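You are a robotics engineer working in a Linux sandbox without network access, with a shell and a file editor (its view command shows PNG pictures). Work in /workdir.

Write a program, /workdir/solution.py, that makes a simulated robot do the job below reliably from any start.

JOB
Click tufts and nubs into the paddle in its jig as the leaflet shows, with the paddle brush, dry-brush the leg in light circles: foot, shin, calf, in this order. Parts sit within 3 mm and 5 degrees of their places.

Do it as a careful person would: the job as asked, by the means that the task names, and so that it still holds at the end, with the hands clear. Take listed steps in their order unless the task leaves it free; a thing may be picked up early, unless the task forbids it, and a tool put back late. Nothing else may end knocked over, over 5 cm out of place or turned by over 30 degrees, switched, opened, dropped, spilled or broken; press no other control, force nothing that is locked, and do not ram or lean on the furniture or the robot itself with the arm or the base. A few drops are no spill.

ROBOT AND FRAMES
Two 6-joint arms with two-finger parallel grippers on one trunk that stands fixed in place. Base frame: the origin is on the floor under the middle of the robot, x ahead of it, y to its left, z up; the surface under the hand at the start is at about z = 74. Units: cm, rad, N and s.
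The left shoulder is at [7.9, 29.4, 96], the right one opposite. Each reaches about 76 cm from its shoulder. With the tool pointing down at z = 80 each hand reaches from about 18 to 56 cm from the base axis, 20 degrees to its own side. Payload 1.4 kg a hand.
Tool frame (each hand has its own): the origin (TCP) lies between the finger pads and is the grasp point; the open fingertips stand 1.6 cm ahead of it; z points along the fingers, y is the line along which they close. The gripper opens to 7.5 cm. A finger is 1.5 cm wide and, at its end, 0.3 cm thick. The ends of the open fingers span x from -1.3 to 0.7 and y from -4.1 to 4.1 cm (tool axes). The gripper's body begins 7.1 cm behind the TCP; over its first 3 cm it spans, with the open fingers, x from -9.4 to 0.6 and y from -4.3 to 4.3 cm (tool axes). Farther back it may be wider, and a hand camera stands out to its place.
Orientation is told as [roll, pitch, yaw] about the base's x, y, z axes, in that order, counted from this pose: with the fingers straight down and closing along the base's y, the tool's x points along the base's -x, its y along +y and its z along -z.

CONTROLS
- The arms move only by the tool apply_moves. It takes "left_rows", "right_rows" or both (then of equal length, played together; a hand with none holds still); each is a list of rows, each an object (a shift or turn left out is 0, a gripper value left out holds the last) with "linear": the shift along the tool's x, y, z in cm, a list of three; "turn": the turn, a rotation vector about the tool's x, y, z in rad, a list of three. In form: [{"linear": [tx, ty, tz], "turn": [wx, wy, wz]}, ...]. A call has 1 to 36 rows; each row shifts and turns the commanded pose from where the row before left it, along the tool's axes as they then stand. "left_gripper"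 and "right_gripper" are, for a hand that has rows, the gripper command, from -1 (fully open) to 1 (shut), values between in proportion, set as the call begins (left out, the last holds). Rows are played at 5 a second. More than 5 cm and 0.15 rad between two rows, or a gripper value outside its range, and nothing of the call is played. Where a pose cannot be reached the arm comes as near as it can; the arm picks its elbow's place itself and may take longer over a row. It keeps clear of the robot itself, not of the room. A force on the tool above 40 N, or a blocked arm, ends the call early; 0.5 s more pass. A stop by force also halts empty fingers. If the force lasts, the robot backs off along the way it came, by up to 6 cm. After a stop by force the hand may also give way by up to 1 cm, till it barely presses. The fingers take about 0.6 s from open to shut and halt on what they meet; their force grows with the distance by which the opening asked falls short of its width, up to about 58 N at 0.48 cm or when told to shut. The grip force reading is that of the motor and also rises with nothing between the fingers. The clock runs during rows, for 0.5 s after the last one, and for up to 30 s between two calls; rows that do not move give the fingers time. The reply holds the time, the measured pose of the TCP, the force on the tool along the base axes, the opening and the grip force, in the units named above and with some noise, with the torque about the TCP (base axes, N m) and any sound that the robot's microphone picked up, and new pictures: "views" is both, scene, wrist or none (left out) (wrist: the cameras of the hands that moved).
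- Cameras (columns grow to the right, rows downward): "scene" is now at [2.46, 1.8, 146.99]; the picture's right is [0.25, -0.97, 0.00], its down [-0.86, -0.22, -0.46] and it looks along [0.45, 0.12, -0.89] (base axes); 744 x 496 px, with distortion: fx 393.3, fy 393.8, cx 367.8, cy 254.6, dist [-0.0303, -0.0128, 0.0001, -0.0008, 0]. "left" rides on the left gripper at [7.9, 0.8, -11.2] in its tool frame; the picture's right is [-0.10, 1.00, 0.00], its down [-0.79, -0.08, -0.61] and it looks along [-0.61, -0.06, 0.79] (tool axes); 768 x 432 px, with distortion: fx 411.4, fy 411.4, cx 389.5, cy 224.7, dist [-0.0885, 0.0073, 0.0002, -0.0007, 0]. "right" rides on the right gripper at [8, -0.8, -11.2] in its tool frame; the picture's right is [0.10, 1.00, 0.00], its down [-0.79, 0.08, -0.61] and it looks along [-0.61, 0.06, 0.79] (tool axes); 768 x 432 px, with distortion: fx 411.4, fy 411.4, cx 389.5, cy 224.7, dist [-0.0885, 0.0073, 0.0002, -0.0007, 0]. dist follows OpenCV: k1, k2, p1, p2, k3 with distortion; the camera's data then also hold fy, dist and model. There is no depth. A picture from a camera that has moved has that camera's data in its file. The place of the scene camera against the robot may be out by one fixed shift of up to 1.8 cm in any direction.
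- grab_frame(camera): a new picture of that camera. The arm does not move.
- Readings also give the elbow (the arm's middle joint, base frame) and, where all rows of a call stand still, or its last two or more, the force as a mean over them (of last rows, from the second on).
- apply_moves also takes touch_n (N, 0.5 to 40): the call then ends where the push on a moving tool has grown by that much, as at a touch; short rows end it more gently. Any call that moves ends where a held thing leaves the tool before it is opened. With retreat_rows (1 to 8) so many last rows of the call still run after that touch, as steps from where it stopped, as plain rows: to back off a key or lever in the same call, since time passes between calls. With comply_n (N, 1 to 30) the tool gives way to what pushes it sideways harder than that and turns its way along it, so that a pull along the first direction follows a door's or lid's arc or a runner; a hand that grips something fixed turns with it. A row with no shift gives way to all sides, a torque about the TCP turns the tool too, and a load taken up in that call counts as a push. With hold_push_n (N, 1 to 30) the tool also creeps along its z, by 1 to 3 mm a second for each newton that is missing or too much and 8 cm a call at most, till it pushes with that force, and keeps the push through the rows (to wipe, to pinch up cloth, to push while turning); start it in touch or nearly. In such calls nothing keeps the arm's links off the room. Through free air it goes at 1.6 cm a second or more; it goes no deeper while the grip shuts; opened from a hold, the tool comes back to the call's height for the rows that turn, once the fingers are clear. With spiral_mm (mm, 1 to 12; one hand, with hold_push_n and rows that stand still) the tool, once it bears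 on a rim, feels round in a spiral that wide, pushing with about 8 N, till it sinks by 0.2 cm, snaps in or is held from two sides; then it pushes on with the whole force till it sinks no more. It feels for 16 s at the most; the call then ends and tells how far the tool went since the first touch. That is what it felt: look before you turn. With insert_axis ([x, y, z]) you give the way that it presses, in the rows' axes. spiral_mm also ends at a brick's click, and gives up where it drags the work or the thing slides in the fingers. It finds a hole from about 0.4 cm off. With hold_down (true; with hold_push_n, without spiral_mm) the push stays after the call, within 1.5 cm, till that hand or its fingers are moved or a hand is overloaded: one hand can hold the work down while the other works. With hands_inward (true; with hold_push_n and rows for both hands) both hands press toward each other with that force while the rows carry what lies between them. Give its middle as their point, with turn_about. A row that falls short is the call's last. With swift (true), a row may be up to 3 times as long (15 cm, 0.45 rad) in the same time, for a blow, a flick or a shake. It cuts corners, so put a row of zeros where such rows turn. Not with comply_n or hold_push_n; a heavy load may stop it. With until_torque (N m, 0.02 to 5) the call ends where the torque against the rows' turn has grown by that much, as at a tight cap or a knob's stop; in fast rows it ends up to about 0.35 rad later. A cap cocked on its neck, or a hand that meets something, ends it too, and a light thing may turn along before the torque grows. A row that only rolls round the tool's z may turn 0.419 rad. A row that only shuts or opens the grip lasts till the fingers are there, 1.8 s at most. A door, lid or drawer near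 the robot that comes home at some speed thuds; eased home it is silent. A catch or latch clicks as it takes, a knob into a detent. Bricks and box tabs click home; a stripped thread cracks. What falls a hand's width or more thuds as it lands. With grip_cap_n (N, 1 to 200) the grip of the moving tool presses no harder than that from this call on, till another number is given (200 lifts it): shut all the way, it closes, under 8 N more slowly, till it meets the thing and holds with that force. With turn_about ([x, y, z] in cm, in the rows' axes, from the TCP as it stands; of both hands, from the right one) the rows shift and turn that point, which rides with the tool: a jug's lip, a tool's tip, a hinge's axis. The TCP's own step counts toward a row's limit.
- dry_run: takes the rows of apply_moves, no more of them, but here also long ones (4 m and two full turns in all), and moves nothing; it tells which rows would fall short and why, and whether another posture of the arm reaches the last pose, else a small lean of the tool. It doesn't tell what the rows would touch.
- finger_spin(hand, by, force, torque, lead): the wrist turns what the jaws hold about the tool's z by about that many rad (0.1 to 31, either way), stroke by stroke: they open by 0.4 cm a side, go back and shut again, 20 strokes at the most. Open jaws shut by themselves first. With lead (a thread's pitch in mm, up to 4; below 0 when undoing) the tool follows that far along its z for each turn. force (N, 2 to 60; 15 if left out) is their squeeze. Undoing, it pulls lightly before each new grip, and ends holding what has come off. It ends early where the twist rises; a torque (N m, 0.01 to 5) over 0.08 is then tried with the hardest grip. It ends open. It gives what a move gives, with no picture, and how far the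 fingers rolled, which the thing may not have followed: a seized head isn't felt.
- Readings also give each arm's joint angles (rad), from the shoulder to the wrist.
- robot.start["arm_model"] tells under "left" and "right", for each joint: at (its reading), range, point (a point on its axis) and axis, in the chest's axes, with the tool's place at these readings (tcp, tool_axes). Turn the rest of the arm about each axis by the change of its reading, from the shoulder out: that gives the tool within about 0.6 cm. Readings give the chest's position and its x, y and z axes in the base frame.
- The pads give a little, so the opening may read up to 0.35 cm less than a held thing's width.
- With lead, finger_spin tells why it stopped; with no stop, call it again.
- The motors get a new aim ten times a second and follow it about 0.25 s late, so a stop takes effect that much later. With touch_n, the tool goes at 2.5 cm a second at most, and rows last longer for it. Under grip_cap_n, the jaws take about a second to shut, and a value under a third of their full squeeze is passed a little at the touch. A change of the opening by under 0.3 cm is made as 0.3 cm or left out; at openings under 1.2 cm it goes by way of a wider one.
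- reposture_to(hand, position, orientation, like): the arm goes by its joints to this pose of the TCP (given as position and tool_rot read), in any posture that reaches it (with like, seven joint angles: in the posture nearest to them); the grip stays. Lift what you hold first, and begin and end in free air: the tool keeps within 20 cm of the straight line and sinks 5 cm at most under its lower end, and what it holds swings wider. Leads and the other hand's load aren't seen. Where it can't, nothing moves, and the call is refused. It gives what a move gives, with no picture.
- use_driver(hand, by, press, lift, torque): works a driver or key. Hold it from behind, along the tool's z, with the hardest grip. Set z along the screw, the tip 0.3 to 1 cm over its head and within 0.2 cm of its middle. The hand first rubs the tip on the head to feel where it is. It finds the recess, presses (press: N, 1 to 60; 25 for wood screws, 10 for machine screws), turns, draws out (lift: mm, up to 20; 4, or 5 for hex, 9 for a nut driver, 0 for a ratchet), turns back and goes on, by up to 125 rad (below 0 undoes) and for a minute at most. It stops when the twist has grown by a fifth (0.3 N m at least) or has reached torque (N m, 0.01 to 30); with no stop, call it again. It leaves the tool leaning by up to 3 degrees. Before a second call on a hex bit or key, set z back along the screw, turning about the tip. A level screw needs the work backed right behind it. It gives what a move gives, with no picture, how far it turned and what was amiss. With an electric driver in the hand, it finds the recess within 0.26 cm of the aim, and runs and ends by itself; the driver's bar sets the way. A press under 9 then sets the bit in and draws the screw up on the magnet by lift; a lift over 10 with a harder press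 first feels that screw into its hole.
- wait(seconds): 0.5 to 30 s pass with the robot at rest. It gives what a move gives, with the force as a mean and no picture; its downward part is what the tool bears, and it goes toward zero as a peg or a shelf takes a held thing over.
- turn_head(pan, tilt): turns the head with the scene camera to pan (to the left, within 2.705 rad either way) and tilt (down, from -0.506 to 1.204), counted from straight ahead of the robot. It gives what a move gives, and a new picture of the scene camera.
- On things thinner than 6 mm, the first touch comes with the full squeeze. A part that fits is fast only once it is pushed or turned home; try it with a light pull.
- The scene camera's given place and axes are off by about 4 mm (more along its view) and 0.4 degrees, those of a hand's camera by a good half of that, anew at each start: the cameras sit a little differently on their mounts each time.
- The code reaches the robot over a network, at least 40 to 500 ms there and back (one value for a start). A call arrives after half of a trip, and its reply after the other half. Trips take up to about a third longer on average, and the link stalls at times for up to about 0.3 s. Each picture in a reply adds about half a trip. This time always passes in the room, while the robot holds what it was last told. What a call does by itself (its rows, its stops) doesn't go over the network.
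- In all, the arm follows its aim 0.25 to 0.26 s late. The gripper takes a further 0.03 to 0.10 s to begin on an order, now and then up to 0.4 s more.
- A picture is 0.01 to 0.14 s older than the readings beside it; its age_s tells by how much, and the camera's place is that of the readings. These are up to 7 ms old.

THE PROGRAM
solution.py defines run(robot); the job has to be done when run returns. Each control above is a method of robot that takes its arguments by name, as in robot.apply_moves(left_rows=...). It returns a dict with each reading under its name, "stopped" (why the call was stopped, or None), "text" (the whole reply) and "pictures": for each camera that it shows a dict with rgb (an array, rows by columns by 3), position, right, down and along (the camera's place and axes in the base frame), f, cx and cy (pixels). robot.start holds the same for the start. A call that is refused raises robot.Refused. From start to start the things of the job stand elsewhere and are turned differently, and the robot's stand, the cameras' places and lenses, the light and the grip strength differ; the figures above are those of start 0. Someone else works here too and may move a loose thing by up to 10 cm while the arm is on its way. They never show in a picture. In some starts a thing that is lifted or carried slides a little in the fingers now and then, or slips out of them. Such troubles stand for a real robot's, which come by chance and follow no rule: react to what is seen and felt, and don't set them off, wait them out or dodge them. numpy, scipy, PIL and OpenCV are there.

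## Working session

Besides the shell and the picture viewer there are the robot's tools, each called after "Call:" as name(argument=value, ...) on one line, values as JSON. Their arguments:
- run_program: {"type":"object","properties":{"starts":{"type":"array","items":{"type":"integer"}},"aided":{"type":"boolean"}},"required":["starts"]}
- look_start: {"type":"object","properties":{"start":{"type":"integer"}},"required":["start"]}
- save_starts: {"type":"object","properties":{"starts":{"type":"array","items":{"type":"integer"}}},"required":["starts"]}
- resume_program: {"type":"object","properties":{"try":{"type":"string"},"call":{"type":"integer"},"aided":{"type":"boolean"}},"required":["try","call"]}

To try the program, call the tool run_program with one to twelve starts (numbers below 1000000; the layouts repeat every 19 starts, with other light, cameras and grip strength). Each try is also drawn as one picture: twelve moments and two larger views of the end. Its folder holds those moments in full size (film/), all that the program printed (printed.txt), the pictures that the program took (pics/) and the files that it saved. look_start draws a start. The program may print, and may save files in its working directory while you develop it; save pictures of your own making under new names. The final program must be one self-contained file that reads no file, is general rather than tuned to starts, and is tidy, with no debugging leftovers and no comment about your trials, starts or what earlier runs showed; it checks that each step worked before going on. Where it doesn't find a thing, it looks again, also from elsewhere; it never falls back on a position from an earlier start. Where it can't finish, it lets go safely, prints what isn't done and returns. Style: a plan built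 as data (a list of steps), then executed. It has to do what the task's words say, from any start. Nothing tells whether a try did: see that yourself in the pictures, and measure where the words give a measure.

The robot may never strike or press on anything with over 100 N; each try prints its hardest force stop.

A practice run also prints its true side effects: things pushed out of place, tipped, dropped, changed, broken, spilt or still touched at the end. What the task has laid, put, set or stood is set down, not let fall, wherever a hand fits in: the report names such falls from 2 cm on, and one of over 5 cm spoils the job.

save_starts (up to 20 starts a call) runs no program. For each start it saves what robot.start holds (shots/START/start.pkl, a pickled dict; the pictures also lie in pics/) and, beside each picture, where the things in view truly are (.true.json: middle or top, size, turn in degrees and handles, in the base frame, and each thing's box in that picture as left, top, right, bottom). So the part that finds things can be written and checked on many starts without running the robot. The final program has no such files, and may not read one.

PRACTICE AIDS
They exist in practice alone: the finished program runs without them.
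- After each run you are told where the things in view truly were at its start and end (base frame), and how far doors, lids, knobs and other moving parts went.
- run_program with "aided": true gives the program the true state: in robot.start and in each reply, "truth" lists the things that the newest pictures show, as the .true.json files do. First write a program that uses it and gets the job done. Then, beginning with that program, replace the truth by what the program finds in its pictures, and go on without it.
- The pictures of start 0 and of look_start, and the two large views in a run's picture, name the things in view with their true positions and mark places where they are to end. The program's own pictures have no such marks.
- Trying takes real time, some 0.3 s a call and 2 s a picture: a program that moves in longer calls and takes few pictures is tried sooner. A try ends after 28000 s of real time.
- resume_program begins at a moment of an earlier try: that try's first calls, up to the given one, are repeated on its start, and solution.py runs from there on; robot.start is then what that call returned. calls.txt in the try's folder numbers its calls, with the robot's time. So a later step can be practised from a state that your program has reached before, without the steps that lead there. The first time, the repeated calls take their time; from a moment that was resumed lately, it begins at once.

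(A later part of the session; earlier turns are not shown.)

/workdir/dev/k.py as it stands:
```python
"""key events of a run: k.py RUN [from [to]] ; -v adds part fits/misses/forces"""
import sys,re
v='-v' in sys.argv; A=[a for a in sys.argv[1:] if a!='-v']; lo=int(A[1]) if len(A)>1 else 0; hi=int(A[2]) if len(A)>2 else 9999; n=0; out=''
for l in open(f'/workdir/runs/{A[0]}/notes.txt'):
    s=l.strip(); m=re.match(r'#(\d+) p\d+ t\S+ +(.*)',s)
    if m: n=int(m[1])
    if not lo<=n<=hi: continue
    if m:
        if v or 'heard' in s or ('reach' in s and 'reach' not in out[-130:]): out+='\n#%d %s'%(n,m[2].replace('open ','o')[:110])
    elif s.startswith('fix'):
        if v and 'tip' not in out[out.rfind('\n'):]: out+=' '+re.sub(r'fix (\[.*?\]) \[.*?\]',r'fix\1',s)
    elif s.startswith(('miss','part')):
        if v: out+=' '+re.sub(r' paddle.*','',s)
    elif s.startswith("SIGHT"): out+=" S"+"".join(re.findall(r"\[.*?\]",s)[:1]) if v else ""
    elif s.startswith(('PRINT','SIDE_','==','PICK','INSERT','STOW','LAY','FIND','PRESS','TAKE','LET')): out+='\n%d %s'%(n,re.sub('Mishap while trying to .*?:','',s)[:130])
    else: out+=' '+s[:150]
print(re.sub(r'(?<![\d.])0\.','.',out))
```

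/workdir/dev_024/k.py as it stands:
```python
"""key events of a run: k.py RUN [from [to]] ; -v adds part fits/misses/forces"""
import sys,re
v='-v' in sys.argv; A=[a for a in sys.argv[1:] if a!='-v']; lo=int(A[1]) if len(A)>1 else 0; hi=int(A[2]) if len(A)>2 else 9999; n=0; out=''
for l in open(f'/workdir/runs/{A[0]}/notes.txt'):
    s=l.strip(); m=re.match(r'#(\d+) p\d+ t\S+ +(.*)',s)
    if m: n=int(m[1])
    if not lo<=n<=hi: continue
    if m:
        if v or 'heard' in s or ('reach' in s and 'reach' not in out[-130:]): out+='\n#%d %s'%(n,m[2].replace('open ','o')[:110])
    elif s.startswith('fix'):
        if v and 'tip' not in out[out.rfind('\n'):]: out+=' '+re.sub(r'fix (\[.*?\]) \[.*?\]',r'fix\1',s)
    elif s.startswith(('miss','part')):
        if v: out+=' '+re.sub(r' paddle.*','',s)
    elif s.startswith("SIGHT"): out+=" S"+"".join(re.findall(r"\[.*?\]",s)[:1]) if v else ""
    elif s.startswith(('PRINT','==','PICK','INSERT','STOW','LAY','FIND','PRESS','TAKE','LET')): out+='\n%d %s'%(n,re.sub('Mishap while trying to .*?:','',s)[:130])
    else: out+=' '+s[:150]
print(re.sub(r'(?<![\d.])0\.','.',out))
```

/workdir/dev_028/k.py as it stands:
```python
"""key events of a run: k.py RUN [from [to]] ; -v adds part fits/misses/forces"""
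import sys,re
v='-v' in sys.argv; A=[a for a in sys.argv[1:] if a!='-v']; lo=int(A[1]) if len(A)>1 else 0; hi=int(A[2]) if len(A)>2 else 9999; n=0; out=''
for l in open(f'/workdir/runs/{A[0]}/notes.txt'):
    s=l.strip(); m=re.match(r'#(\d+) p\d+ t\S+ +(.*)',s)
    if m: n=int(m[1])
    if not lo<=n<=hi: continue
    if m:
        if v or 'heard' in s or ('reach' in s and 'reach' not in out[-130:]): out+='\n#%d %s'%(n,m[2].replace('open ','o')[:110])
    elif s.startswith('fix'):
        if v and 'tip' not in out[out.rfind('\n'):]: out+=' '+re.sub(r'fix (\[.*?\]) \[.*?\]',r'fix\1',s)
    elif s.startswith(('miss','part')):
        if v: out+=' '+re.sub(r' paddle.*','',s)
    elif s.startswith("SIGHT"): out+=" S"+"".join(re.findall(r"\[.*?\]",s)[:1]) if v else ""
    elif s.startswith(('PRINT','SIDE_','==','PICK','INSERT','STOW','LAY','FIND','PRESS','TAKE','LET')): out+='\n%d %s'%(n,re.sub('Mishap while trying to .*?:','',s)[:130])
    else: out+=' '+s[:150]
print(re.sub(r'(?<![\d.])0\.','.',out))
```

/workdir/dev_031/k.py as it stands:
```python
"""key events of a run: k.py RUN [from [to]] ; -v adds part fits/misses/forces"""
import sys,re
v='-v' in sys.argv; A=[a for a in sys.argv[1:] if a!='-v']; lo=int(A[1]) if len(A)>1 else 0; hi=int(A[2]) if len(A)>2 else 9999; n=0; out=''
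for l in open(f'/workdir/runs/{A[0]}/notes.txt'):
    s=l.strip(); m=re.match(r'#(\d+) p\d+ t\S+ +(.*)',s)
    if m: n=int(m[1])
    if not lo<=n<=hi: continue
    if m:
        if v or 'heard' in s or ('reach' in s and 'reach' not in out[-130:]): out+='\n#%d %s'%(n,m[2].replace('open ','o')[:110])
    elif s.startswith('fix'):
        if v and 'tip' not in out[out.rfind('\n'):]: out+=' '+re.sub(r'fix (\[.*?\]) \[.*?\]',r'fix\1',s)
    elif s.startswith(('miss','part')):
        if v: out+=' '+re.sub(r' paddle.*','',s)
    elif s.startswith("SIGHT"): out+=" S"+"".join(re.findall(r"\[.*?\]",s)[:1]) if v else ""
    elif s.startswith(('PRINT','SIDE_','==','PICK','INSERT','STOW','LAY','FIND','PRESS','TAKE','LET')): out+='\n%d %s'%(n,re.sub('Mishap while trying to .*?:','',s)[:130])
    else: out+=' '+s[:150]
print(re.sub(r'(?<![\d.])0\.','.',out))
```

Call:
run_program(starts=[200,202,204,205,207,208,209,217], aided=true)

```text
start 200: the program ran to its end; ended at 943 s after 372 calls; force stops 0; side effects: none; picture: runs/033_start200/film.png
truly, at the start (base frame, cm): massage nub middle [42.0, -17.2, 77.2], turned -90.0 degrees; massage nub middle [49.5, -22.7, 77.2], turned -90.0 degrees; massage nub middle [57.0, -6.2, 77.2], turned -90.0 degrees; pale bristle tuft middle [42.0, -6.2, 77.5], turned -90.0 degrees; dark bristle tuft middle [49.5, -11.7, 77.5], turned -90.0 degrees; pale bristle tuft middle [57.0, -22.7, 77.5], turned -90.0 degrees; dark bristle tuft middle [42.0, -22.7, 77.5], turned -90.0 degrees; pale bristle tuft middle [49.5, -17.2, 77.5], turned -90.0 degrees; dark bristle tuft middle [57.0, -17.2, 77.5], turned -90.0 degrees; pale bristle tuft middle [57.0, -11.7, 77.5], turned -90.0 degrees; dark bristle tuft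 middle [42.0, -11.7, 77.5], turned -90.0 degrees; pale bristle tuft middle [49.5, -6.2, 77.5], turned -90.0 degrees; paddle brush middle [49.3, 5.3, 77.4], turned -90.0 degrees; practice leg middle [49.5, 34.3, 77.3], turned -90.0 degrees; brush work board middle [49.5, 13.8, 75.7], turned -90.0 degrees; purple face cloth middle [40.2, -46.6, 76.8], its own corners [[42.5, -35.3, 74.3], [46.1, -47.0, 74.5], [36.8, -58.0, 74.3], [46.6, -44.8, 78.6]], 21% lying open
truly, at the end (base frame, cm): massage nub middle [58.7, 5.1, 78.8], turned -63.0 degrees; massage nub middle [54.3, 5.0, 78.8], turned -81.0 degrees; massage nub middle [56.5, 5.1, 78.8], turned -72.0 degrees; pale bristle tuft middle [61.4, 5.1, 79.1], turned -67.0 degrees; dark bristle tuft middle [60.0, 6.9, 79.1], turned -78.0 degrees; pale bristle tuft middle [53.1, 6.7, 79.1], turned -62.0 degrees; dark bristle tuft middle [60.0, 3.3, 79.1], turned -15.0 degrees; pale bristle tuft middle [57.8, 2.5, 79.1], turned -85.0 degrees; dark bristle tuft middle [55.4, 2.5, 79.1], turned -68.0 degrees; pale bristle tuft middle [53.2, 3.3, 79.1], turned -92.0 degrees; dark bristle tuft middle [55.3, 7.5, 79.1], turned -78.0 degrees; pale bristle tuft middle [57.7, 7.6, 79.1], turned -62.0 degrees; paddle brush middle [49.4, 5.0, 77.4], turned -89.0 degrees; practice leg middle [49.5, 34.3, 77.3], turned -90.0 degrees; purple face cloth middle [40.2, -46.6, 76.8], its own corners [[42.5, -35.3, 74.3], [46.1, -47.0, 74.5], [36.8, -58.0, 74.3], [46.6, -44.8, 78.6]], 21% lying open; rose soap pack middle [37.5, -69.5, 75.4], turned -87.0 degrees
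Mishap while trying to hold: the left hand missed the handle.
Mishap while trying to hold: the left hand missed the handle.
Mishap while trying to hold: the left hand missed the handle.
Done.

start 202: the program ran to its end; ended at 622 s after 242 calls; force stops 0; side effects: none; picture: runs/033_start202/film.png
truly, at the start (base frame, cm): massage nub middle [32.0, -7.2, 77.2], turned -90.0 degrees; massage nub middle [39.5, -12.7, 77.2], turned -90.0 degrees; massage nub middle [47.0, 3.8, 77.2], turned -90.0 degrees; pale bristle tuft middle [32.0, 3.8, 77.5], turned -90.0 degrees; dark bristle tuft middle [39.5, -1.7, 77.5], turned -90.0 degrees; pale bristle tuft middle [47.0, -12.7, 77.5], turned -90.0 degrees; dark bristle tuft middle [32.0, -12.7, 77.5], turned -90.0 degrees; pale bristle tuft middle [39.5, -7.2, 77.5], turned -90.0 degrees; dark bristle tuft middle [47.0, -7.2, 77.5], turned -90.0 degrees; pale bristle tuft middle [47.0, -1.7, 77.5], turned -90.0 degrees; dark bristle tuft middle [32.0, -1.7, 77.5], turned -90.0 degrees; pale bristle tuft middle [39.5, 3.8, 77.5], turned -90.0 degrees; paddle brush middle [39.3, 15.3, 77.4], turned -90.0 degrees; practice leg middle [34.5, 43.7, 77.3], turned -85.0 degrees; purple face cloth middle [30.2, -36.6, 76.8], its own corners [[32.5, -25.3, 74.3], [36.1, -37.0, 74.5], [26.8, -48.0, 74.3], [36.6, -34.8, 78.6]], 21% lying open; brush work board middle [39.5, 23.8, 75.7], turned -90.0 degrees
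truly, at the end (base frame, cm): massage nub middle [57.8, -1.2, 77.0], turned 30.0 degrees; massage nub middle [57.6, -3.4, 77.0], turned 41.0 degrees; massage nub middle [57.5, -5.6, 77.1], turned 21.0 degrees; pale bristle tuft middle [58.1, 1.5, 77.2], turned 23.0 degrees; dark bristle tuft middle [60.0, -4.7, 76.8], turned 16.0 degrees; pale bristle tuft middle [59.1, -6.8, 77.0], turned -5.0 degrees; dark bristle tuft middle [56.3, 0.3, 77.7], turned 8.0 degrees; pale bristle tuft middle [55.4, -1.9, 77.9], turned 28.0 degrees; dark bristle tuft middle [55.2, -4.3, 77.9], turned 15.0 degrees; pale bristle tuft middle [55.8, -6.5, 77.8], turned 23.0 degrees; dark bristle tuft middle [59.8, 0.0, 76.9], turned 75.0 degrees; pale bristle tuft middle [60.3, -2.3, 76.7], turned 41.0 degrees; paddle brush middle [56.7, -10.4, 75.8], turned -5.0 degrees; practice leg middle [34.5, 43.7, 77.3], turned -85.0 degrees; purple face cloth middle [30.2, -36.6, 76.8], its own corners [[32.5, -25.3, 74.3], [36.1, -37.0, 74.5], [26.8, -48.0, 74.3], [36.6, -34.8, 78.6]], 21% lying open; rose soap pack middle [27.5, -59.5, 75.4], turned -87.0 degrees
Mishap while trying to hold: the brush lies so that the hand can't take it.
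Mishap while trying to hold: the brush lies so that the hand can't take it.
Mishap while trying to hold: the brush lies so that the hand can't take it.
Mishap while trying to hold: the brush lies so that the hand can't take it.
Not done: hold; brush the foot; brush the shin; brush the calf; turn the bristles up; put the brush back; make sure that all parts are still in; take the hands away.

start 204: the program ran to its end; ended at 905 s after 364 calls; force stops 0; side effects: none; picture: runs/033_start204/film.png
truly, at the start (base frame, cm): massage nub middle [32.0, -2.2, 77.2], turned -90.0 degrees; massage nub middle [39.5, -7.7, 77.2], turned -90.0 degrees; massage nub middle [47.0, 8.8, 77.2], turned -90.0 degrees; pale bristle tuft middle [32.0, 8.8, 77.5], turned -90.0 degrees; dark bristle tuft middle [39.5, 3.3, 77.5], turned -90.0 degrees; pale bristle tuft middle [47.0, -7.7, 77.5], turned -90.0 degrees; dark bristle tuft middle [32.0, -7.7, 77.5], turned -90.0 degrees; pale bristle tuft middle [39.5, -2.2, 77.5], turned -90.0 degrees; dark bristle tuft middle [47.0, -2.2, 77.5], turned -90.0 degrees; pale bristle tuft middle [47.0, 3.3, 77.5], turned -90.0 degrees; dark bristle tuft middle [32.0, 3.3, 77.5], turned -90.0 degrees; pale bristle tuft middle [39.5, 8.8, 77.5], turned -90.0 degrees; paddle brush middle [39.3, 20.3, 77.4], turned -90.0 degrees; practice leg middle [39.5, 49.3, 77.3], turned -90.0 degrees; purple face cloth middle [30.2, -31.6, 76.8], its own corners [[32.5, -20.3, 74.3], [36.1, -32.0, 74.5], [26.8, -43.0, 74.3], [36.6, -29.8, 78.6]], 21% lying open; brush work board middle [39.5, 28.8, 75.7], turned -90.0 degrees
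truly, at the end (base frame, cm): massage nub middle [48.8, 20.2, 78.8], turned -52.0 degrees; massage nub middle [46.6, 20.2, 78.8], turned -40.0 degrees; massage nub middle [44.4, 20.1, 78.8], turned -62.0 degrees; pale bristle tuft middle [51.5, 20.2, 79.1], turned -62.0 degrees; dark bristle tuft middle [45.5, 17.7, 79.1], turned -74.0 degrees; pale bristle tuft middle [43.3, 21.8, 79.1], turned -58.0 degrees; dark bristle tuft middle [50.1, 22.0, 79.1], turned -80.0 degrees; pale bristle tuft middle [47.9, 22.7, 79.1], turned -54.0 degrees; dark bristle tuft middle [45.5, 22.6, 79.1], turned -32.0 degrees; pale bristle tuft middle [43.3, 18.4, 79.1], turned -45.0 degrees; dark bristle tuft middle [50.2, 18.4, 79.1], turned -1.0 degrees; pale bristle tuft middle [47.9, 17.6, 79.1], turned -52.0 degrees; paddle brush middle [39.6, 20.1, 77.4], turned -89.0 degrees; practice leg middle [39.5, 49.3, 77.3], turned -90.0 degrees; rose soap pack middle [27.5, -54.5, 75.4], turned -87.0 degrees; purple face cloth middle [30.2, -31.6, 76.8], its own corners [[32.5, -20.3, 74.3], [36.1, -32.0, 74.5], [26.8, -43.0, 74.3], [36.6, -29.8, 78.6]], 21% lying open
Mishap while trying to put the brush back: the brush doesn't lie flat in its jig.
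Mishap while trying to put the brush back: the brush doesn't lie flat in its jig.
Done.

start 205: the program ran to its end; ended at 624 s after 237 calls; force stops 0; side effects: none; picture: runs/033_start205/film.png
truly, at the start (base frame, cm): massage nub middle [37.0, -7.2, 77.2], turned -90.0 degrees; massage nub middle [44.5, -12.7, 77.2], turned -90.0 degrees; massage nub middle [52.0, 3.8, 77.2], turned -90.0 degrees; pale bristle tuft middle [37.0, 3.8, 77.5], turned -90.0 degrees; dark bristle tuft middle [44.5, -1.7, 77.5], turned -90.0 degrees; pale bristle tuft middle [52.0, -12.7, 77.5], turned -90.0 degrees; dark bristle tuft middle [37.0, -12.7, 77.5], turned -90.0 degrees; pale bristle tuft middle [44.5, -7.2, 77.5], turned -90.0 degrees; dark bristle tuft middle [52.0, -7.2, 77.5], turned -90.0 degrees; pale bristle tuft middle [52.0, -1.7, 77.5], turned -90.0 degrees; dark bristle tuft middle [37.0, -1.7, 77.5], turned -90.0 degrees; pale bristle tuft middle [44.5, 3.8, 77.5], turned -90.0 degrees; paddle brush middle [44.3, 15.3, 77.4], turned -90.0 degrees; practice leg middle [44.5, 44.3, 77.3], turned -90.0 degrees; brush work board middle [44.5, 23.8, 75.7], turned -90.0 degrees; purple face cloth middle [35.2, -36.6, 76.8], its own corners [[37.5, -25.3, 74.3], [41.1, -37.0, 74.5], [31.8, -48.0, 74.3], [41.6, -34.8, 78.6]], 21% lying open
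truly, at the end (base frame, cm): massage nub middle [36.5, 13.2, 78.2], turned -145.0 degrees; massage nub middle [36.5, 17.6, 78.5], turned -134.0 degrees; massage nub middle [36.5, 15.4, 78.4], turned -152.0 degrees; pale bristle tuft middle [36.6, 10.5, 78.4], turned -152.0 degrees; dark bristle tuft middle [34.1, 16.4, 79.2], turned -158.0 degrees; pale bristle tuft middle [38.2, 18.7, 78.6], turned -151.0 degrees; dark bristle tuft middle [38.4, 11.9, 78.1], turned -167.0 degrees; pale bristle tuft middle [39.1, 14.1, 78.1], turned -148.0 degrees; dark bristle tuft middle [39.0, 16.5, 78.3], turned -153.0 degrees; pale bristle tuft middle [34.8, 18.6, 79.2], turned -129.0 degrees; dark bristle tuft middle [34.8, 11.8, 78.8], turned -101.0 degrees; pale bristle tuft middle [34.1, 14.0, 79.0], turned -135.0 degrees; paddle brush middle [36.1, 22.5, 77.5], turned -178.0 degrees; practice leg middle [44.5, 44.3, 77.3], turned -90.0 degrees; purple face cloth middle [35.2, -36.6, 76.8], its own corners [[37.5, -25.3, 74.3], [41.1, -37.0, 74.5], [31.8, -48.0, 74.3], [41.6, -34.8, 78.6]], 21% lying open; rose soap pack middle [32.5, -59.5, 75.4], turned -87.0 degrees
Mishap while trying to hold: the left hand missed the handle.
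Mishap while trying to hold: the left hand missed the handle.
Mishap while trying to hold: the left hand missed the handle.
Mishap while trying to hold: the left hand missed the handle.
Not done: hold; drop; hold; brush the foot; brush the shin; brush the calf; turn the bristles up; put the brush back; make sure that all parts are still in; take the hands away.

start 207: the program ran to its end; ended at 968 s after 334 calls; force stops 0; side effects: none; picture: runs/033_start207/film.png
truly, at the start (base frame, cm): massage nub middle [37.0, -12.2, 77.2], turned -90.0 degrees; massage nub middle [44.5, -17.7, 77.2], turned -90.0 degrees; massage nub middle [52.0, -1.2, 77.2], turned -90.0 degrees; pale bristle tuft middle [37.0, -1.2, 77.5], turned -90.0 degrees; dark bristle tuft middle [44.5, -6.7, 77.5], turned -90.0 degrees; pale bristle tuft middle [52.0, -17.7, 77.5], turned -90.0 degrees; dark bristle tuft middle [37.0, -17.7, 77.5], turned -90.0 degrees; pale bristle tuft middle [44.5, -12.2, 77.5], turned -90.0 degrees; dark bristle tuft middle [52.0, -12.2, 77.5], turned -90.0 degrees; pale bristle tuft middle [52.0, -6.7, 77.5], turned -90.0 degrees; dark bristle tuft middle [37.0, -6.7, 77.5], turned -90.0 degrees; pale bristle tuft middle [44.5, -1.2, 77.5], turned -90.0 degrees; paddle brush middle [44.3, 10.3, 77.4], turned -90.0 degrees; practice leg middle [41.1, 39.1, 77.3], turned -78.0 degrees; brush work board middle [44.5, 18.8, 75.7], turned -90.0 degrees; purple face cloth middle [35.3, -41.5, 76.8], its own corners [[37.5, -30.3, 74.3], [41.1, -42.0, 74.5], [31.8, -53.0, 74.3], [41.6, -39.8, 78.6]], 21% lying open
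truly, at the end (base frame, cm): massage nub middle [42.4, 13.7, 78.6], turned -20.0 degrees; massage nub middle [39.0, 10.9, 78.4], turned -39.0 degrees; massage nub middle [40.7, 12.3, 78.5], turned -18.0 degrees; pale bristle tuft middle [43.2, 11.2, 79.0], turned -2.0 degrees; dark bristle tuft middle [38.2, 13.6, 78.6], turned -42.0 degrees; pale bristle tuft middle [39.2, 8.9, 78.7], turned -32.0 degrees; dark bristle tuft middle [44.5, 13.2, 79.1], turned 40.0 degrees; pale bristle tuft middle [44.4, 15.5, 79.1], turned -25.0 degrees; dark bristle tuft middle [41.4, 9.7, 78.9], turned -31.0 degrees; pale bristle tuft middle [37.0, 11.6, 78.5], turned -28.0 degrees; dark bristle tuft middle [42.2, 16.0, 78.9], turned -43.0 degrees; pale bristle tuft middle [40.0, 15.1, 78.8], turned -31.0 degrees; paddle brush middle [35.3, 7.9, 76.7], turned -51.0 degrees; practice leg middle [41.1, 39.1, 77.3], turned -78.0 degrees; purple face cloth middle [35.3, -41.5, 76.8], its own corners [[37.5, -30.3, 74.3], [41.1, -42.0, 74.5], [31.8, -53.0, 74.3], [41.6, -39.8, 78.6]], 21% lying open; rose soap pack middle [32.5, -64.5, 75.4], turned -87.0 degrees
Mishap while trying to hold: the left hand missed the handle.
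Mishap while trying to hold: the left hand missed the handle.
Mishap while trying to hold: the left hand missed the handle.
Mishap while trying to hold: the left hand missed the handle.
Mishap while trying to hold: the left hand missed the handle.
Mishap while trying to hold: the left hand missed the handle.
Mishap while trying to hold: the left hand missed the handle.
Not done: hold; brush the foot; brush the shin; brush the calf; turn the bristles up; put the brush back; make sure that all parts are still in; take the hands away.

start 208: the program ran to its end; ended at 946 s after 319 calls; force stops 0; side effects: none; picture: runs/033_start208/film.png
truly, at the start (base frame, cm): massage nub middle [32.0, -7.2, 77.2], turned -90.0 degrees; massage nub middle [39.5, -12.7, 77.2], turned -90.0 degrees; massage nub middle [47.0, 3.8, 77.2], turned -90.0 degrees; pale bristle tuft middle [32.0, 3.8, 77.5], turned -90.0 degrees; dark bristle tuft middle [39.5, -1.7, 77.5], turned -90.0 degrees; pale bristle tuft middle [47.0, -12.7, 77.5], turned -90.0 degrees; dark bristle tuft middle [32.0, -12.7, 77.5], turned -90.0 degrees; pale bristle tuft middle [39.5, -7.2, 77.5], turned -90.0 degrees; dark bristle tuft middle [47.0, -7.2, 77.5], turned -90.0 degrees; pale bristle tuft middle [47.0, -1.7, 77.5], turned -90.0 degrees; dark bristle tuft middle [32.0, -1.7, 77.5], turned -90.0 degrees; pale bristle tuft middle [39.5, 3.8, 77.5], turned -90.0 degrees; paddle brush middle [39.3, 15.3, 77.4], turned -90.0 degrees; practice leg middle [39.5, 44.3, 77.3], turned -90.0 degrees; brush work board middle [39.5, 23.8, 75.7], turned -90.0 degrees; purple face cloth middle [30.3, -36.5, 76.8], its own corners [[32.5, -25.3, 74.3], [36.1, -37.0, 74.5], [26.8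, -48.0, 74.3], [36.6, -34.8, 78.6]], 21% lying open
truly, at the end (base frame, cm): massage nub middle [35.3, 11.6, 79.4], turned -59.0 degrees; massage nub middle [34.6, 13.7, 79.2], turned -54.0 degrees; pale bristle tuft middle [35.9, 9.0, 79.5], turned -55.0 degrees; dark bristle tuft middle [33.4, 14.7, 81.5], turned -28.0 degrees; pale bristle tuft middle [33.5, 16.7, 77.2], turned -4.0 degrees; dark bristle tuft middle [35.1, 10.3, 81.2], turned -44.0 degrees; pale bristle tuft middle [34.2, 12.4, 81.7], turned -57.0 degrees; dark bristle tuft middle [34.4, 14.6, 76.6], turned -50.0 degrees; pale bristle tuft middle [32.9, 16.7, 80.5], turned -54.0 degrees; dark bristle tuft middle [35.8, 10.2, 77.6], turned 96.0 degrees; pale bristle tuft middle [35.2, 12.3, 76.7], turned -62.0 degrees; paddle brush middle [33.6, 20.8, 78.8], turned -5.0 degrees; practice leg middle [39.5, 44.3, 77.3], turned -90.0 degrees; purple face cloth middle [30.3, -36.5, 76.8], its own corners [[32.5, -25.3, 74.3], [36.1, -37.0, 74.5], [26.8, -48.0, 74.3], [36.6, -34.8, 78.6]], 21% lying open; rose soap pack middle [27.5, -59.5, 75.4], turned -87.0 degrees; hair oil box middle [36.5, -60.5, 75.7], turned -94.0 degrees
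Mishap while trying to hold: the head camera doesn't find what it looks for.
Mishap while trying to hold: the head camera doesn't find what it looks for.
Mishap while trying to hold: the head camera doesn't find what it looks for.
Mishap while trying to hold: the head camera doesn't find what it looks for.
Not done: hold; brush the foot; brush the shin; brush the calf; turn the bristles up; put the brush back; make sure that all parts are still in; take the hands away.

start 209: the program ran to its end; ended at 799 s after 313 calls; force stops 0; side effects: none; picture: runs/033_start209/film.png
truly, at the start (base frame, cm): massage nub middle [32.0, -7.2, 77.2], turned -90.0 degrees; massage nub middle [39.5, -12.7, 77.2], turned -90.0 degrees; massage nub middle [47.0, 3.8, 77.2], turned -90.0 degrees; pale bristle tuft middle [32.0, 3.8, 77.5], turned -90.0 degrees; dark bristle tuft middle [39.5, -1.7, 77.5], turned -90.0 degrees; pale bristle tuft middle [47.0, -12.7, 77.5], turned -90.0 degrees; dark bristle tuft middle [32.0, -12.7, 77.5], turned -90.0 degrees; pale bristle tuft middle [39.5, -7.2, 77.5], turned -90.0 degrees; dark bristle tuft middle [47.0, -7.2, 77.5], turned -90.0 degrees; pale bristle tuft middle [47.0, -1.7, 77.5], turned -90.0 degrees; dark bristle tuft middle [32.0, -1.7, 77.5], turned -90.0 degrees; pale bristle tuft middle [39.5, 3.8, 77.5], turned -90.0 degrees; paddle brush middle [39.3, 15.3, 77.4], turned -90.0 degrees; practice leg middle [39.5, 44.3, 77.3], turned -90.0 degrees; brush work board middle [39.5, 23.8, 75.7], turned -90.0 degrees; purple face cloth middle [30.2, -36.6, 76.8], its own corners [[32.5, -25.3, 74.3], [36.1, -37.0, 74.5], [26.8, -48.0, 74.3], [36.6, -34.8, 78.6]], 21% lying open
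truly, at the end (base frame, cm): massage nub middle [48.7, 15.1, 78.8], turned -54.0 degrees; massage nub middle [44.3, 15.1, 78.8], turned -39.0 degrees; massage nub middle [46.5, 15.1, 78.8], turned -57.0 degrees; pale bristle tuft middle [51.4, 15.1, 79.1], turned -62.0 degrees; dark bristle tuft middle [45.4, 17.6, 79.1], turned -83.0 degrees; pale bristle tuft middle [43.2, 13.4, 79.1], turned -48.0 degrees; dark bristle tuft middle [50.1, 16.9, 79.1], turned -73.0 degrees; pale bristle tuft middle [47.8, 17.6, 79.1], turned -57.0 degrees; dark bristle tuft middle [45.4, 12.6, 79.1], turned -70.0 degrees; pale bristle tuft middle [43.2, 16.8, 79.1], turned -64.0 degrees; dark bristle tuft middle [50.0, 13.3, 79.1], turned -130.0 degrees; pale bristle tuft middle [47.8, 12.6, 79.1], turned -43.0 degrees; paddle brush middle [39.5, 15.1, 77.4], turned -90.0 degrees; practice leg middle [39.5, 44.3, 77.3], turned -90.0 degrees; purple face cloth middle [30.2, -36.6, 76.8], its own corners [[32.5, -25.3, 74.3], [36.1, -37.0, 74.5], [26.8, -48.0, 74.3], [36.6, -34.8, 78.6]], 21% lying open; rose soap pack middle [27.5, -59.5, 75.4], turned -87.0 degrees
Done.

start 217: the program ran to its end; ended at 979 s after 345 calls; force stops 0; side effects: none; picture: runs/033_start217/film.png
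truly, at the start (base frame, cm): massage nub middle [37.0, 2.8, 77.2], turned -90.0 degrees; massage nub middle [44.5, -2.7, 77.2], turned -90.0 degrees; massage nub middle [52.0, 13.8, 77.2], turned -90.0 degrees; pale bristle tuft middle [37.0, 13.8, 77.5], turned -90.0 degrees; dark bristle tuft middle [44.5, 8.3, 77.5], turned -90.0 degrees; pale bristle tuft middle [52.0, -2.7, 77.5], turned -90.0 degrees; dark bristle tuft middle [37.0, -2.7, 77.5], turned -90.0 degrees; pale bristle tuft middle [44.5, 2.8, 77.5], turned -90.0 degrees; dark bristle tuft middle [52.0, 2.8, 77.5], turned -90.0 degrees; pale bristle tuft middle [52.0, 8.3, 77.5], turned -90.0 degrees; dark bristle tuft middle [37.0, 8.3, 77.5], turned -90.0 degrees; pale bristle tuft middle [44.5, 13.8, 77.5], turned -90.0 degrees; paddle brush middle [44.3, 25.3, 77.4], turned -90.0 degrees; practice leg middle [44.5, 54.3, 77.3], turned -90.0 degrees; rose soap pack middle [32.5, -49.5, 75.4], turned -87.0 degrees; purple face cloth middle [35.3, -26.5, 76.8], its own corners [[37.5, -15.3, 74.3], [41.1, -27.0, 74.5], [31.8, -38.0, 74.3], [41.6, -24.8, 78.6]], 21% lying open
truly, at the end (base frame, cm): massage nub middle [53.8, 25.2, 78.8], turned -54.0 degrees; massage nub middle [51.6, 25.2, 78.8], turned -48.0 degrees; massage nub middle [49.4, 25.2, 78.8], turned -71.0 degrees; pale bristle tuft middle [56.5, 25.2, 79.1], turned -68.0 degrees; dark bristle tuft middle [50.5, 22.7, 79.1], turned -83.0 degrees; pale bristle tuft middle [48.2, 26.9, 79.1], turned -72.0 degrees; dark bristle tuft middle [55.1, 27.0, 79.1], turned -76.0 degrees; pale bristle tuft middle [52.8, 27.7, 79.1], turned -57.0 degrees; dark bristle tuft middle [50.5, 27.7, 79.1], turned -40.0 degrees; pale bristle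 tuft middle [48.2, 23.4, 79.1], turned -52.0 degrees; dark bristle tuft middle [55.1, 23.3, 79.1], turned -12.0 degrees; pale bristle tuft middle [52.9, 22.6, 79.1], turned -63.0 degrees; paddle brush middle [44.5, 25.1, 77.4], turned -90.0 degrees; practice leg middle [44.5, 54.3, 77.3], turned -90.0 degrees; rose soap pack middle [32.5, -49.5, 75.4], turned -87.0 degrees; hair oil box middle [41.5, -50.5, 75.7], turned -94.0 degrees
Mishap while trying to hold: stopped in row 6 (left hand): the held thing left the tool.
Mishap while trying to hold: stopped in row 5 (left hand): the held thing left the tool.
Done.
```

```bash
cd /workdir; ls; python3 dev/k.py 033_start205 175 215 -v | cut -c1-260
```

```text
dev
dev_016
dev_024
dev_028
dev_031
old
pics
runs
shots
solution.py
start0
v

#175 L8 o4.72 F[1.2, -2.1, 1.7]
#176 R23 o1.52 F[.0, -1.0, .0]
#177 grab_frame BRUSH True .96 [.06 .51 .31 -.54 -.37 -1.34] TRUTH [39.5, 7.9, 97.3] 101 [83.5, 111.0] dir [-.31 -.10 -.94] mine [-11.35 -7.37 97.41] 101.6 [-.33 -.12 -.94]
177 TAKE_OVER
#178 L9 o4.72 F[-1.6, 1.1, -2.5] BRUSH True .81 [.31 -.07 .19 -.06 -.10 .57] TRUTH [39.5, 7.8, 97.3] 101 [83.5, 111.0] dir [-.31 -.12 -.94] mine [-11.32 -7.56 97.09] 101.5 [-.32 -.11 -.94] miss [3.39 -2.83 -.86]
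#179 L5 o4.72 F[-3.4, 2.4, -2.2] BRUSH False .42 [-.00 .00 -.00 .00 .00 .00] TRUTH [39.5, 7.8, 97.3] 101 [83.5, 111.0] dir [-.31 -.12 -.94] mine [-11.32 -7.56 97.09] 101.5 [-.32 -.11 -.94] miss [.10 .09 .00] TRUTH [39.5, 7.8, 97.3] 101 [83.5, 111.0] dir [-.31 
#180 L2 o2.30 F[-2.7, 2.5, .9]
#181 R1 o4.72 F[-.4, -.2, -1.2] GRIP [.01 -.00 .03 .00 .37 .00]
#182 R5 o4.72 F[-.2, 1.1, .8]
#183 R16 o4.72 F[-1.7, 2.0, -2.6]
#184 L24 o2.30 F[-2.8, -2.3, .2]
184 == drop DROP
#185 L32 o2.30 F[-3.0, 1.2, -3.8]
#186 L4 o3.51 F[-2.1, 1.5, -1.8] RECOVER
#187 L1 o4.52 F[-1.5, 1.0, -.7]
#188 L11 o4.52 F[-2.1, -1.2, -1.8]
#189 R1 o5.69 F[1.8, -1.8, 1.1]
#190 turn_head
190 == hold
190 TAKE_BRUSH
190 FIND_STRAY_BRUSH
#191 turn_head HEAD [-15.50 .00 78.20] -1.57 1.0
#192 L10 o7.49 F[-2.4, 1.5, -.2] fix[-.05 -.23 .01] tip [-19.82 7.70 89.76] sup .8 .87 .88 .87 .87 .87 .87 .88 .15 .45 .46 .33 .46 .35 .31 .20 .37 .18 .24 .19 .17 .20 .22 .17 .19 .28 .31 .48 .35 .36 .42 .38 .36 .21 .19 .17 .20 .21 .16 .17 .17 .28 .24 .19 .28 .
#193 L14 o4.72 F[-4.0, 1.4, .7] fix[.65 .30 .03] tip [-14.99 9.97 85.53] sup .73 BRUSH True .8 [-.14 .43 -.09 -1.11 -.63 -1.56] TRUTH [36.1, 22.5, 77.5] 11 [75.1, 79.8] dir [.00 -1.00 -.07] mine [-15.03 7.39 77.44] 11.6 [-.01 -1.00 -.05]
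#194 L3 o4.72 F[-.7, .5, 1.6] LOOK FAILED .87 BRUSH True .79 [.00 .04 -.07 -.03 -.01 -.01] TRUTH [36.1, 22.5, 77.5] 11 [75.1, 79.8] dir [.00 -1.00 -.07] mine [-15.00 7.39 77.37] 11.7 [-.01 -1.00 -.05] miss [.17 .03 -3.00]
#195 L6 o4.72 F[-1.3, .0, .9] TRUTH [36.1, 22.5, 77.5] 11 [75.1, 79.8] dir [.00 -1.00 -.07] mine [-15.00 7.39 77.37] 11.7 [-.01 -1.00 -.05]
#196 L2 o.00 F[-1.8, .2, 1.5]
196 PRINT  the left hand missed the handle. RECOVER
#197 L1 o1.01 F[-2.4, 1.6, 1.4]
#198 L6 o1.01 F[-.1, .3, -2.5]
#199 L18 o1.01 F[-.1, -.2, -1.9]
#200 R1 o6.71 F[-2.5, 2.1, -1.7]
#201 turn_head
201 == hold
201 TAKE_BRUSH
201 FIND_STRAY_BRUSH
#202 turn_head HEAD [-15.50 .00 78.20] -1.57 1.0
#203 L10 o7.49 F[-.8, 1.0, .8] fix[-.59 -.34 -.07] tip [-20.24 7.52 89.67] sup .79 .86 .86 .85 .86 .85 .85 .21 .86 .45 .45 .32 .45 .31 .34 .19 .33 .22 .17 .20 .19 .17 .19 .16 .21 .37 .36 .46 .36 .44 .37 .39 .37 .23 .21 .23 .21 .21 .20 .16 .18 .23 .24 .24 .24 .
#204 L14 o4.68 F[-3.3, 1.3, .5] fix[.64 .30 .07] tip [-15.05 10.01 85.54] sup .75 BRUSH True .81 [-.15 .40 -.11 -.72 -.78 -1.30] TRUTH [36.1, 22.5, 77.5] 11 [75.1, 79.8] dir [.00 -1.00 -.07] mine [-15.03 7.41 77.48] 11.3 [-.01 -1.00 -.05]
#205 L3 o4.68 F[.6, .0, 1.6] LOOK FAILED .87 BRUSH True .81 [-.01 .06 -.04 -.31 -.15 .05] TRUTH [36.1, 22.5, 77.5] 11 [75.1, 79.8] dir [.00 -1.00 -.07] mine [-14.97 7.42 77.44] 11.6 [-.01 -1.00 -.05] miss [.17 -.10 -2.99]
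#206 L6 o4.68 F[-.2, .4, 1.9] TRUTH [36.1, 22.5, 77.5] 11 [75.1, 79.8] dir [.00 -1.00 -.07] mine [-14.97 7.42 77.44] 11.6 [-.01 -1.00 -.05]
#207 L2 o.00 F[-3.1, 2.5, 1.0]
207 PRINT  the left hand missed the handle. RECOVER
#208 L1 o1.01 F[-2.1, 1.3, 1.2]
#209 L6 o1.01 F[.8, .4, -1.9]
#210 L18 o1.01 F[-1.3, -.5, -.8]
#211 R1 o7.49 F[2.1, -1.3, 1.0]
#212 turn_head
212 == hold
212 TAKE_BRUSH
212 FIND_STRAY_BRUSH
#213 turn_head HEAD [-15.50 .00 78.20] -1.57 1.0
#214 L10 o7.49 F[.6, .1, 1.3] fix[-.63 -.35 -.12] tip [-20.25 7.60 89.61] sup .83 .85 .86 .86 .86 .85 .86 .85 .86 .43 .44 .30 .44 .30 .27 .19 .17 .16 .21 .21 .21 .19 .16 .15 .20 .44 .32 .48 .32 .41 .35 .42 .37 .20 .23 .22 .18 .18 .16 .16 .20 .21 .24 .25 .24 .1
#215 L14 o4.72 F[.2, .5, 1.2] fix[.68 .33 .07] tip [-14.88 10.06 85.60] sup .78 BRUSH True .81 [-.14 .41 -.07 -.83 -.50 -1.32] TRUTH [36.1, 22.5, 77.5] 11 [75.1, 79.8] dir [.00 -1.00 -.07] mine [-15.03 7.41 77.50] 11.5 [-.01 -1.00 -.05]
```

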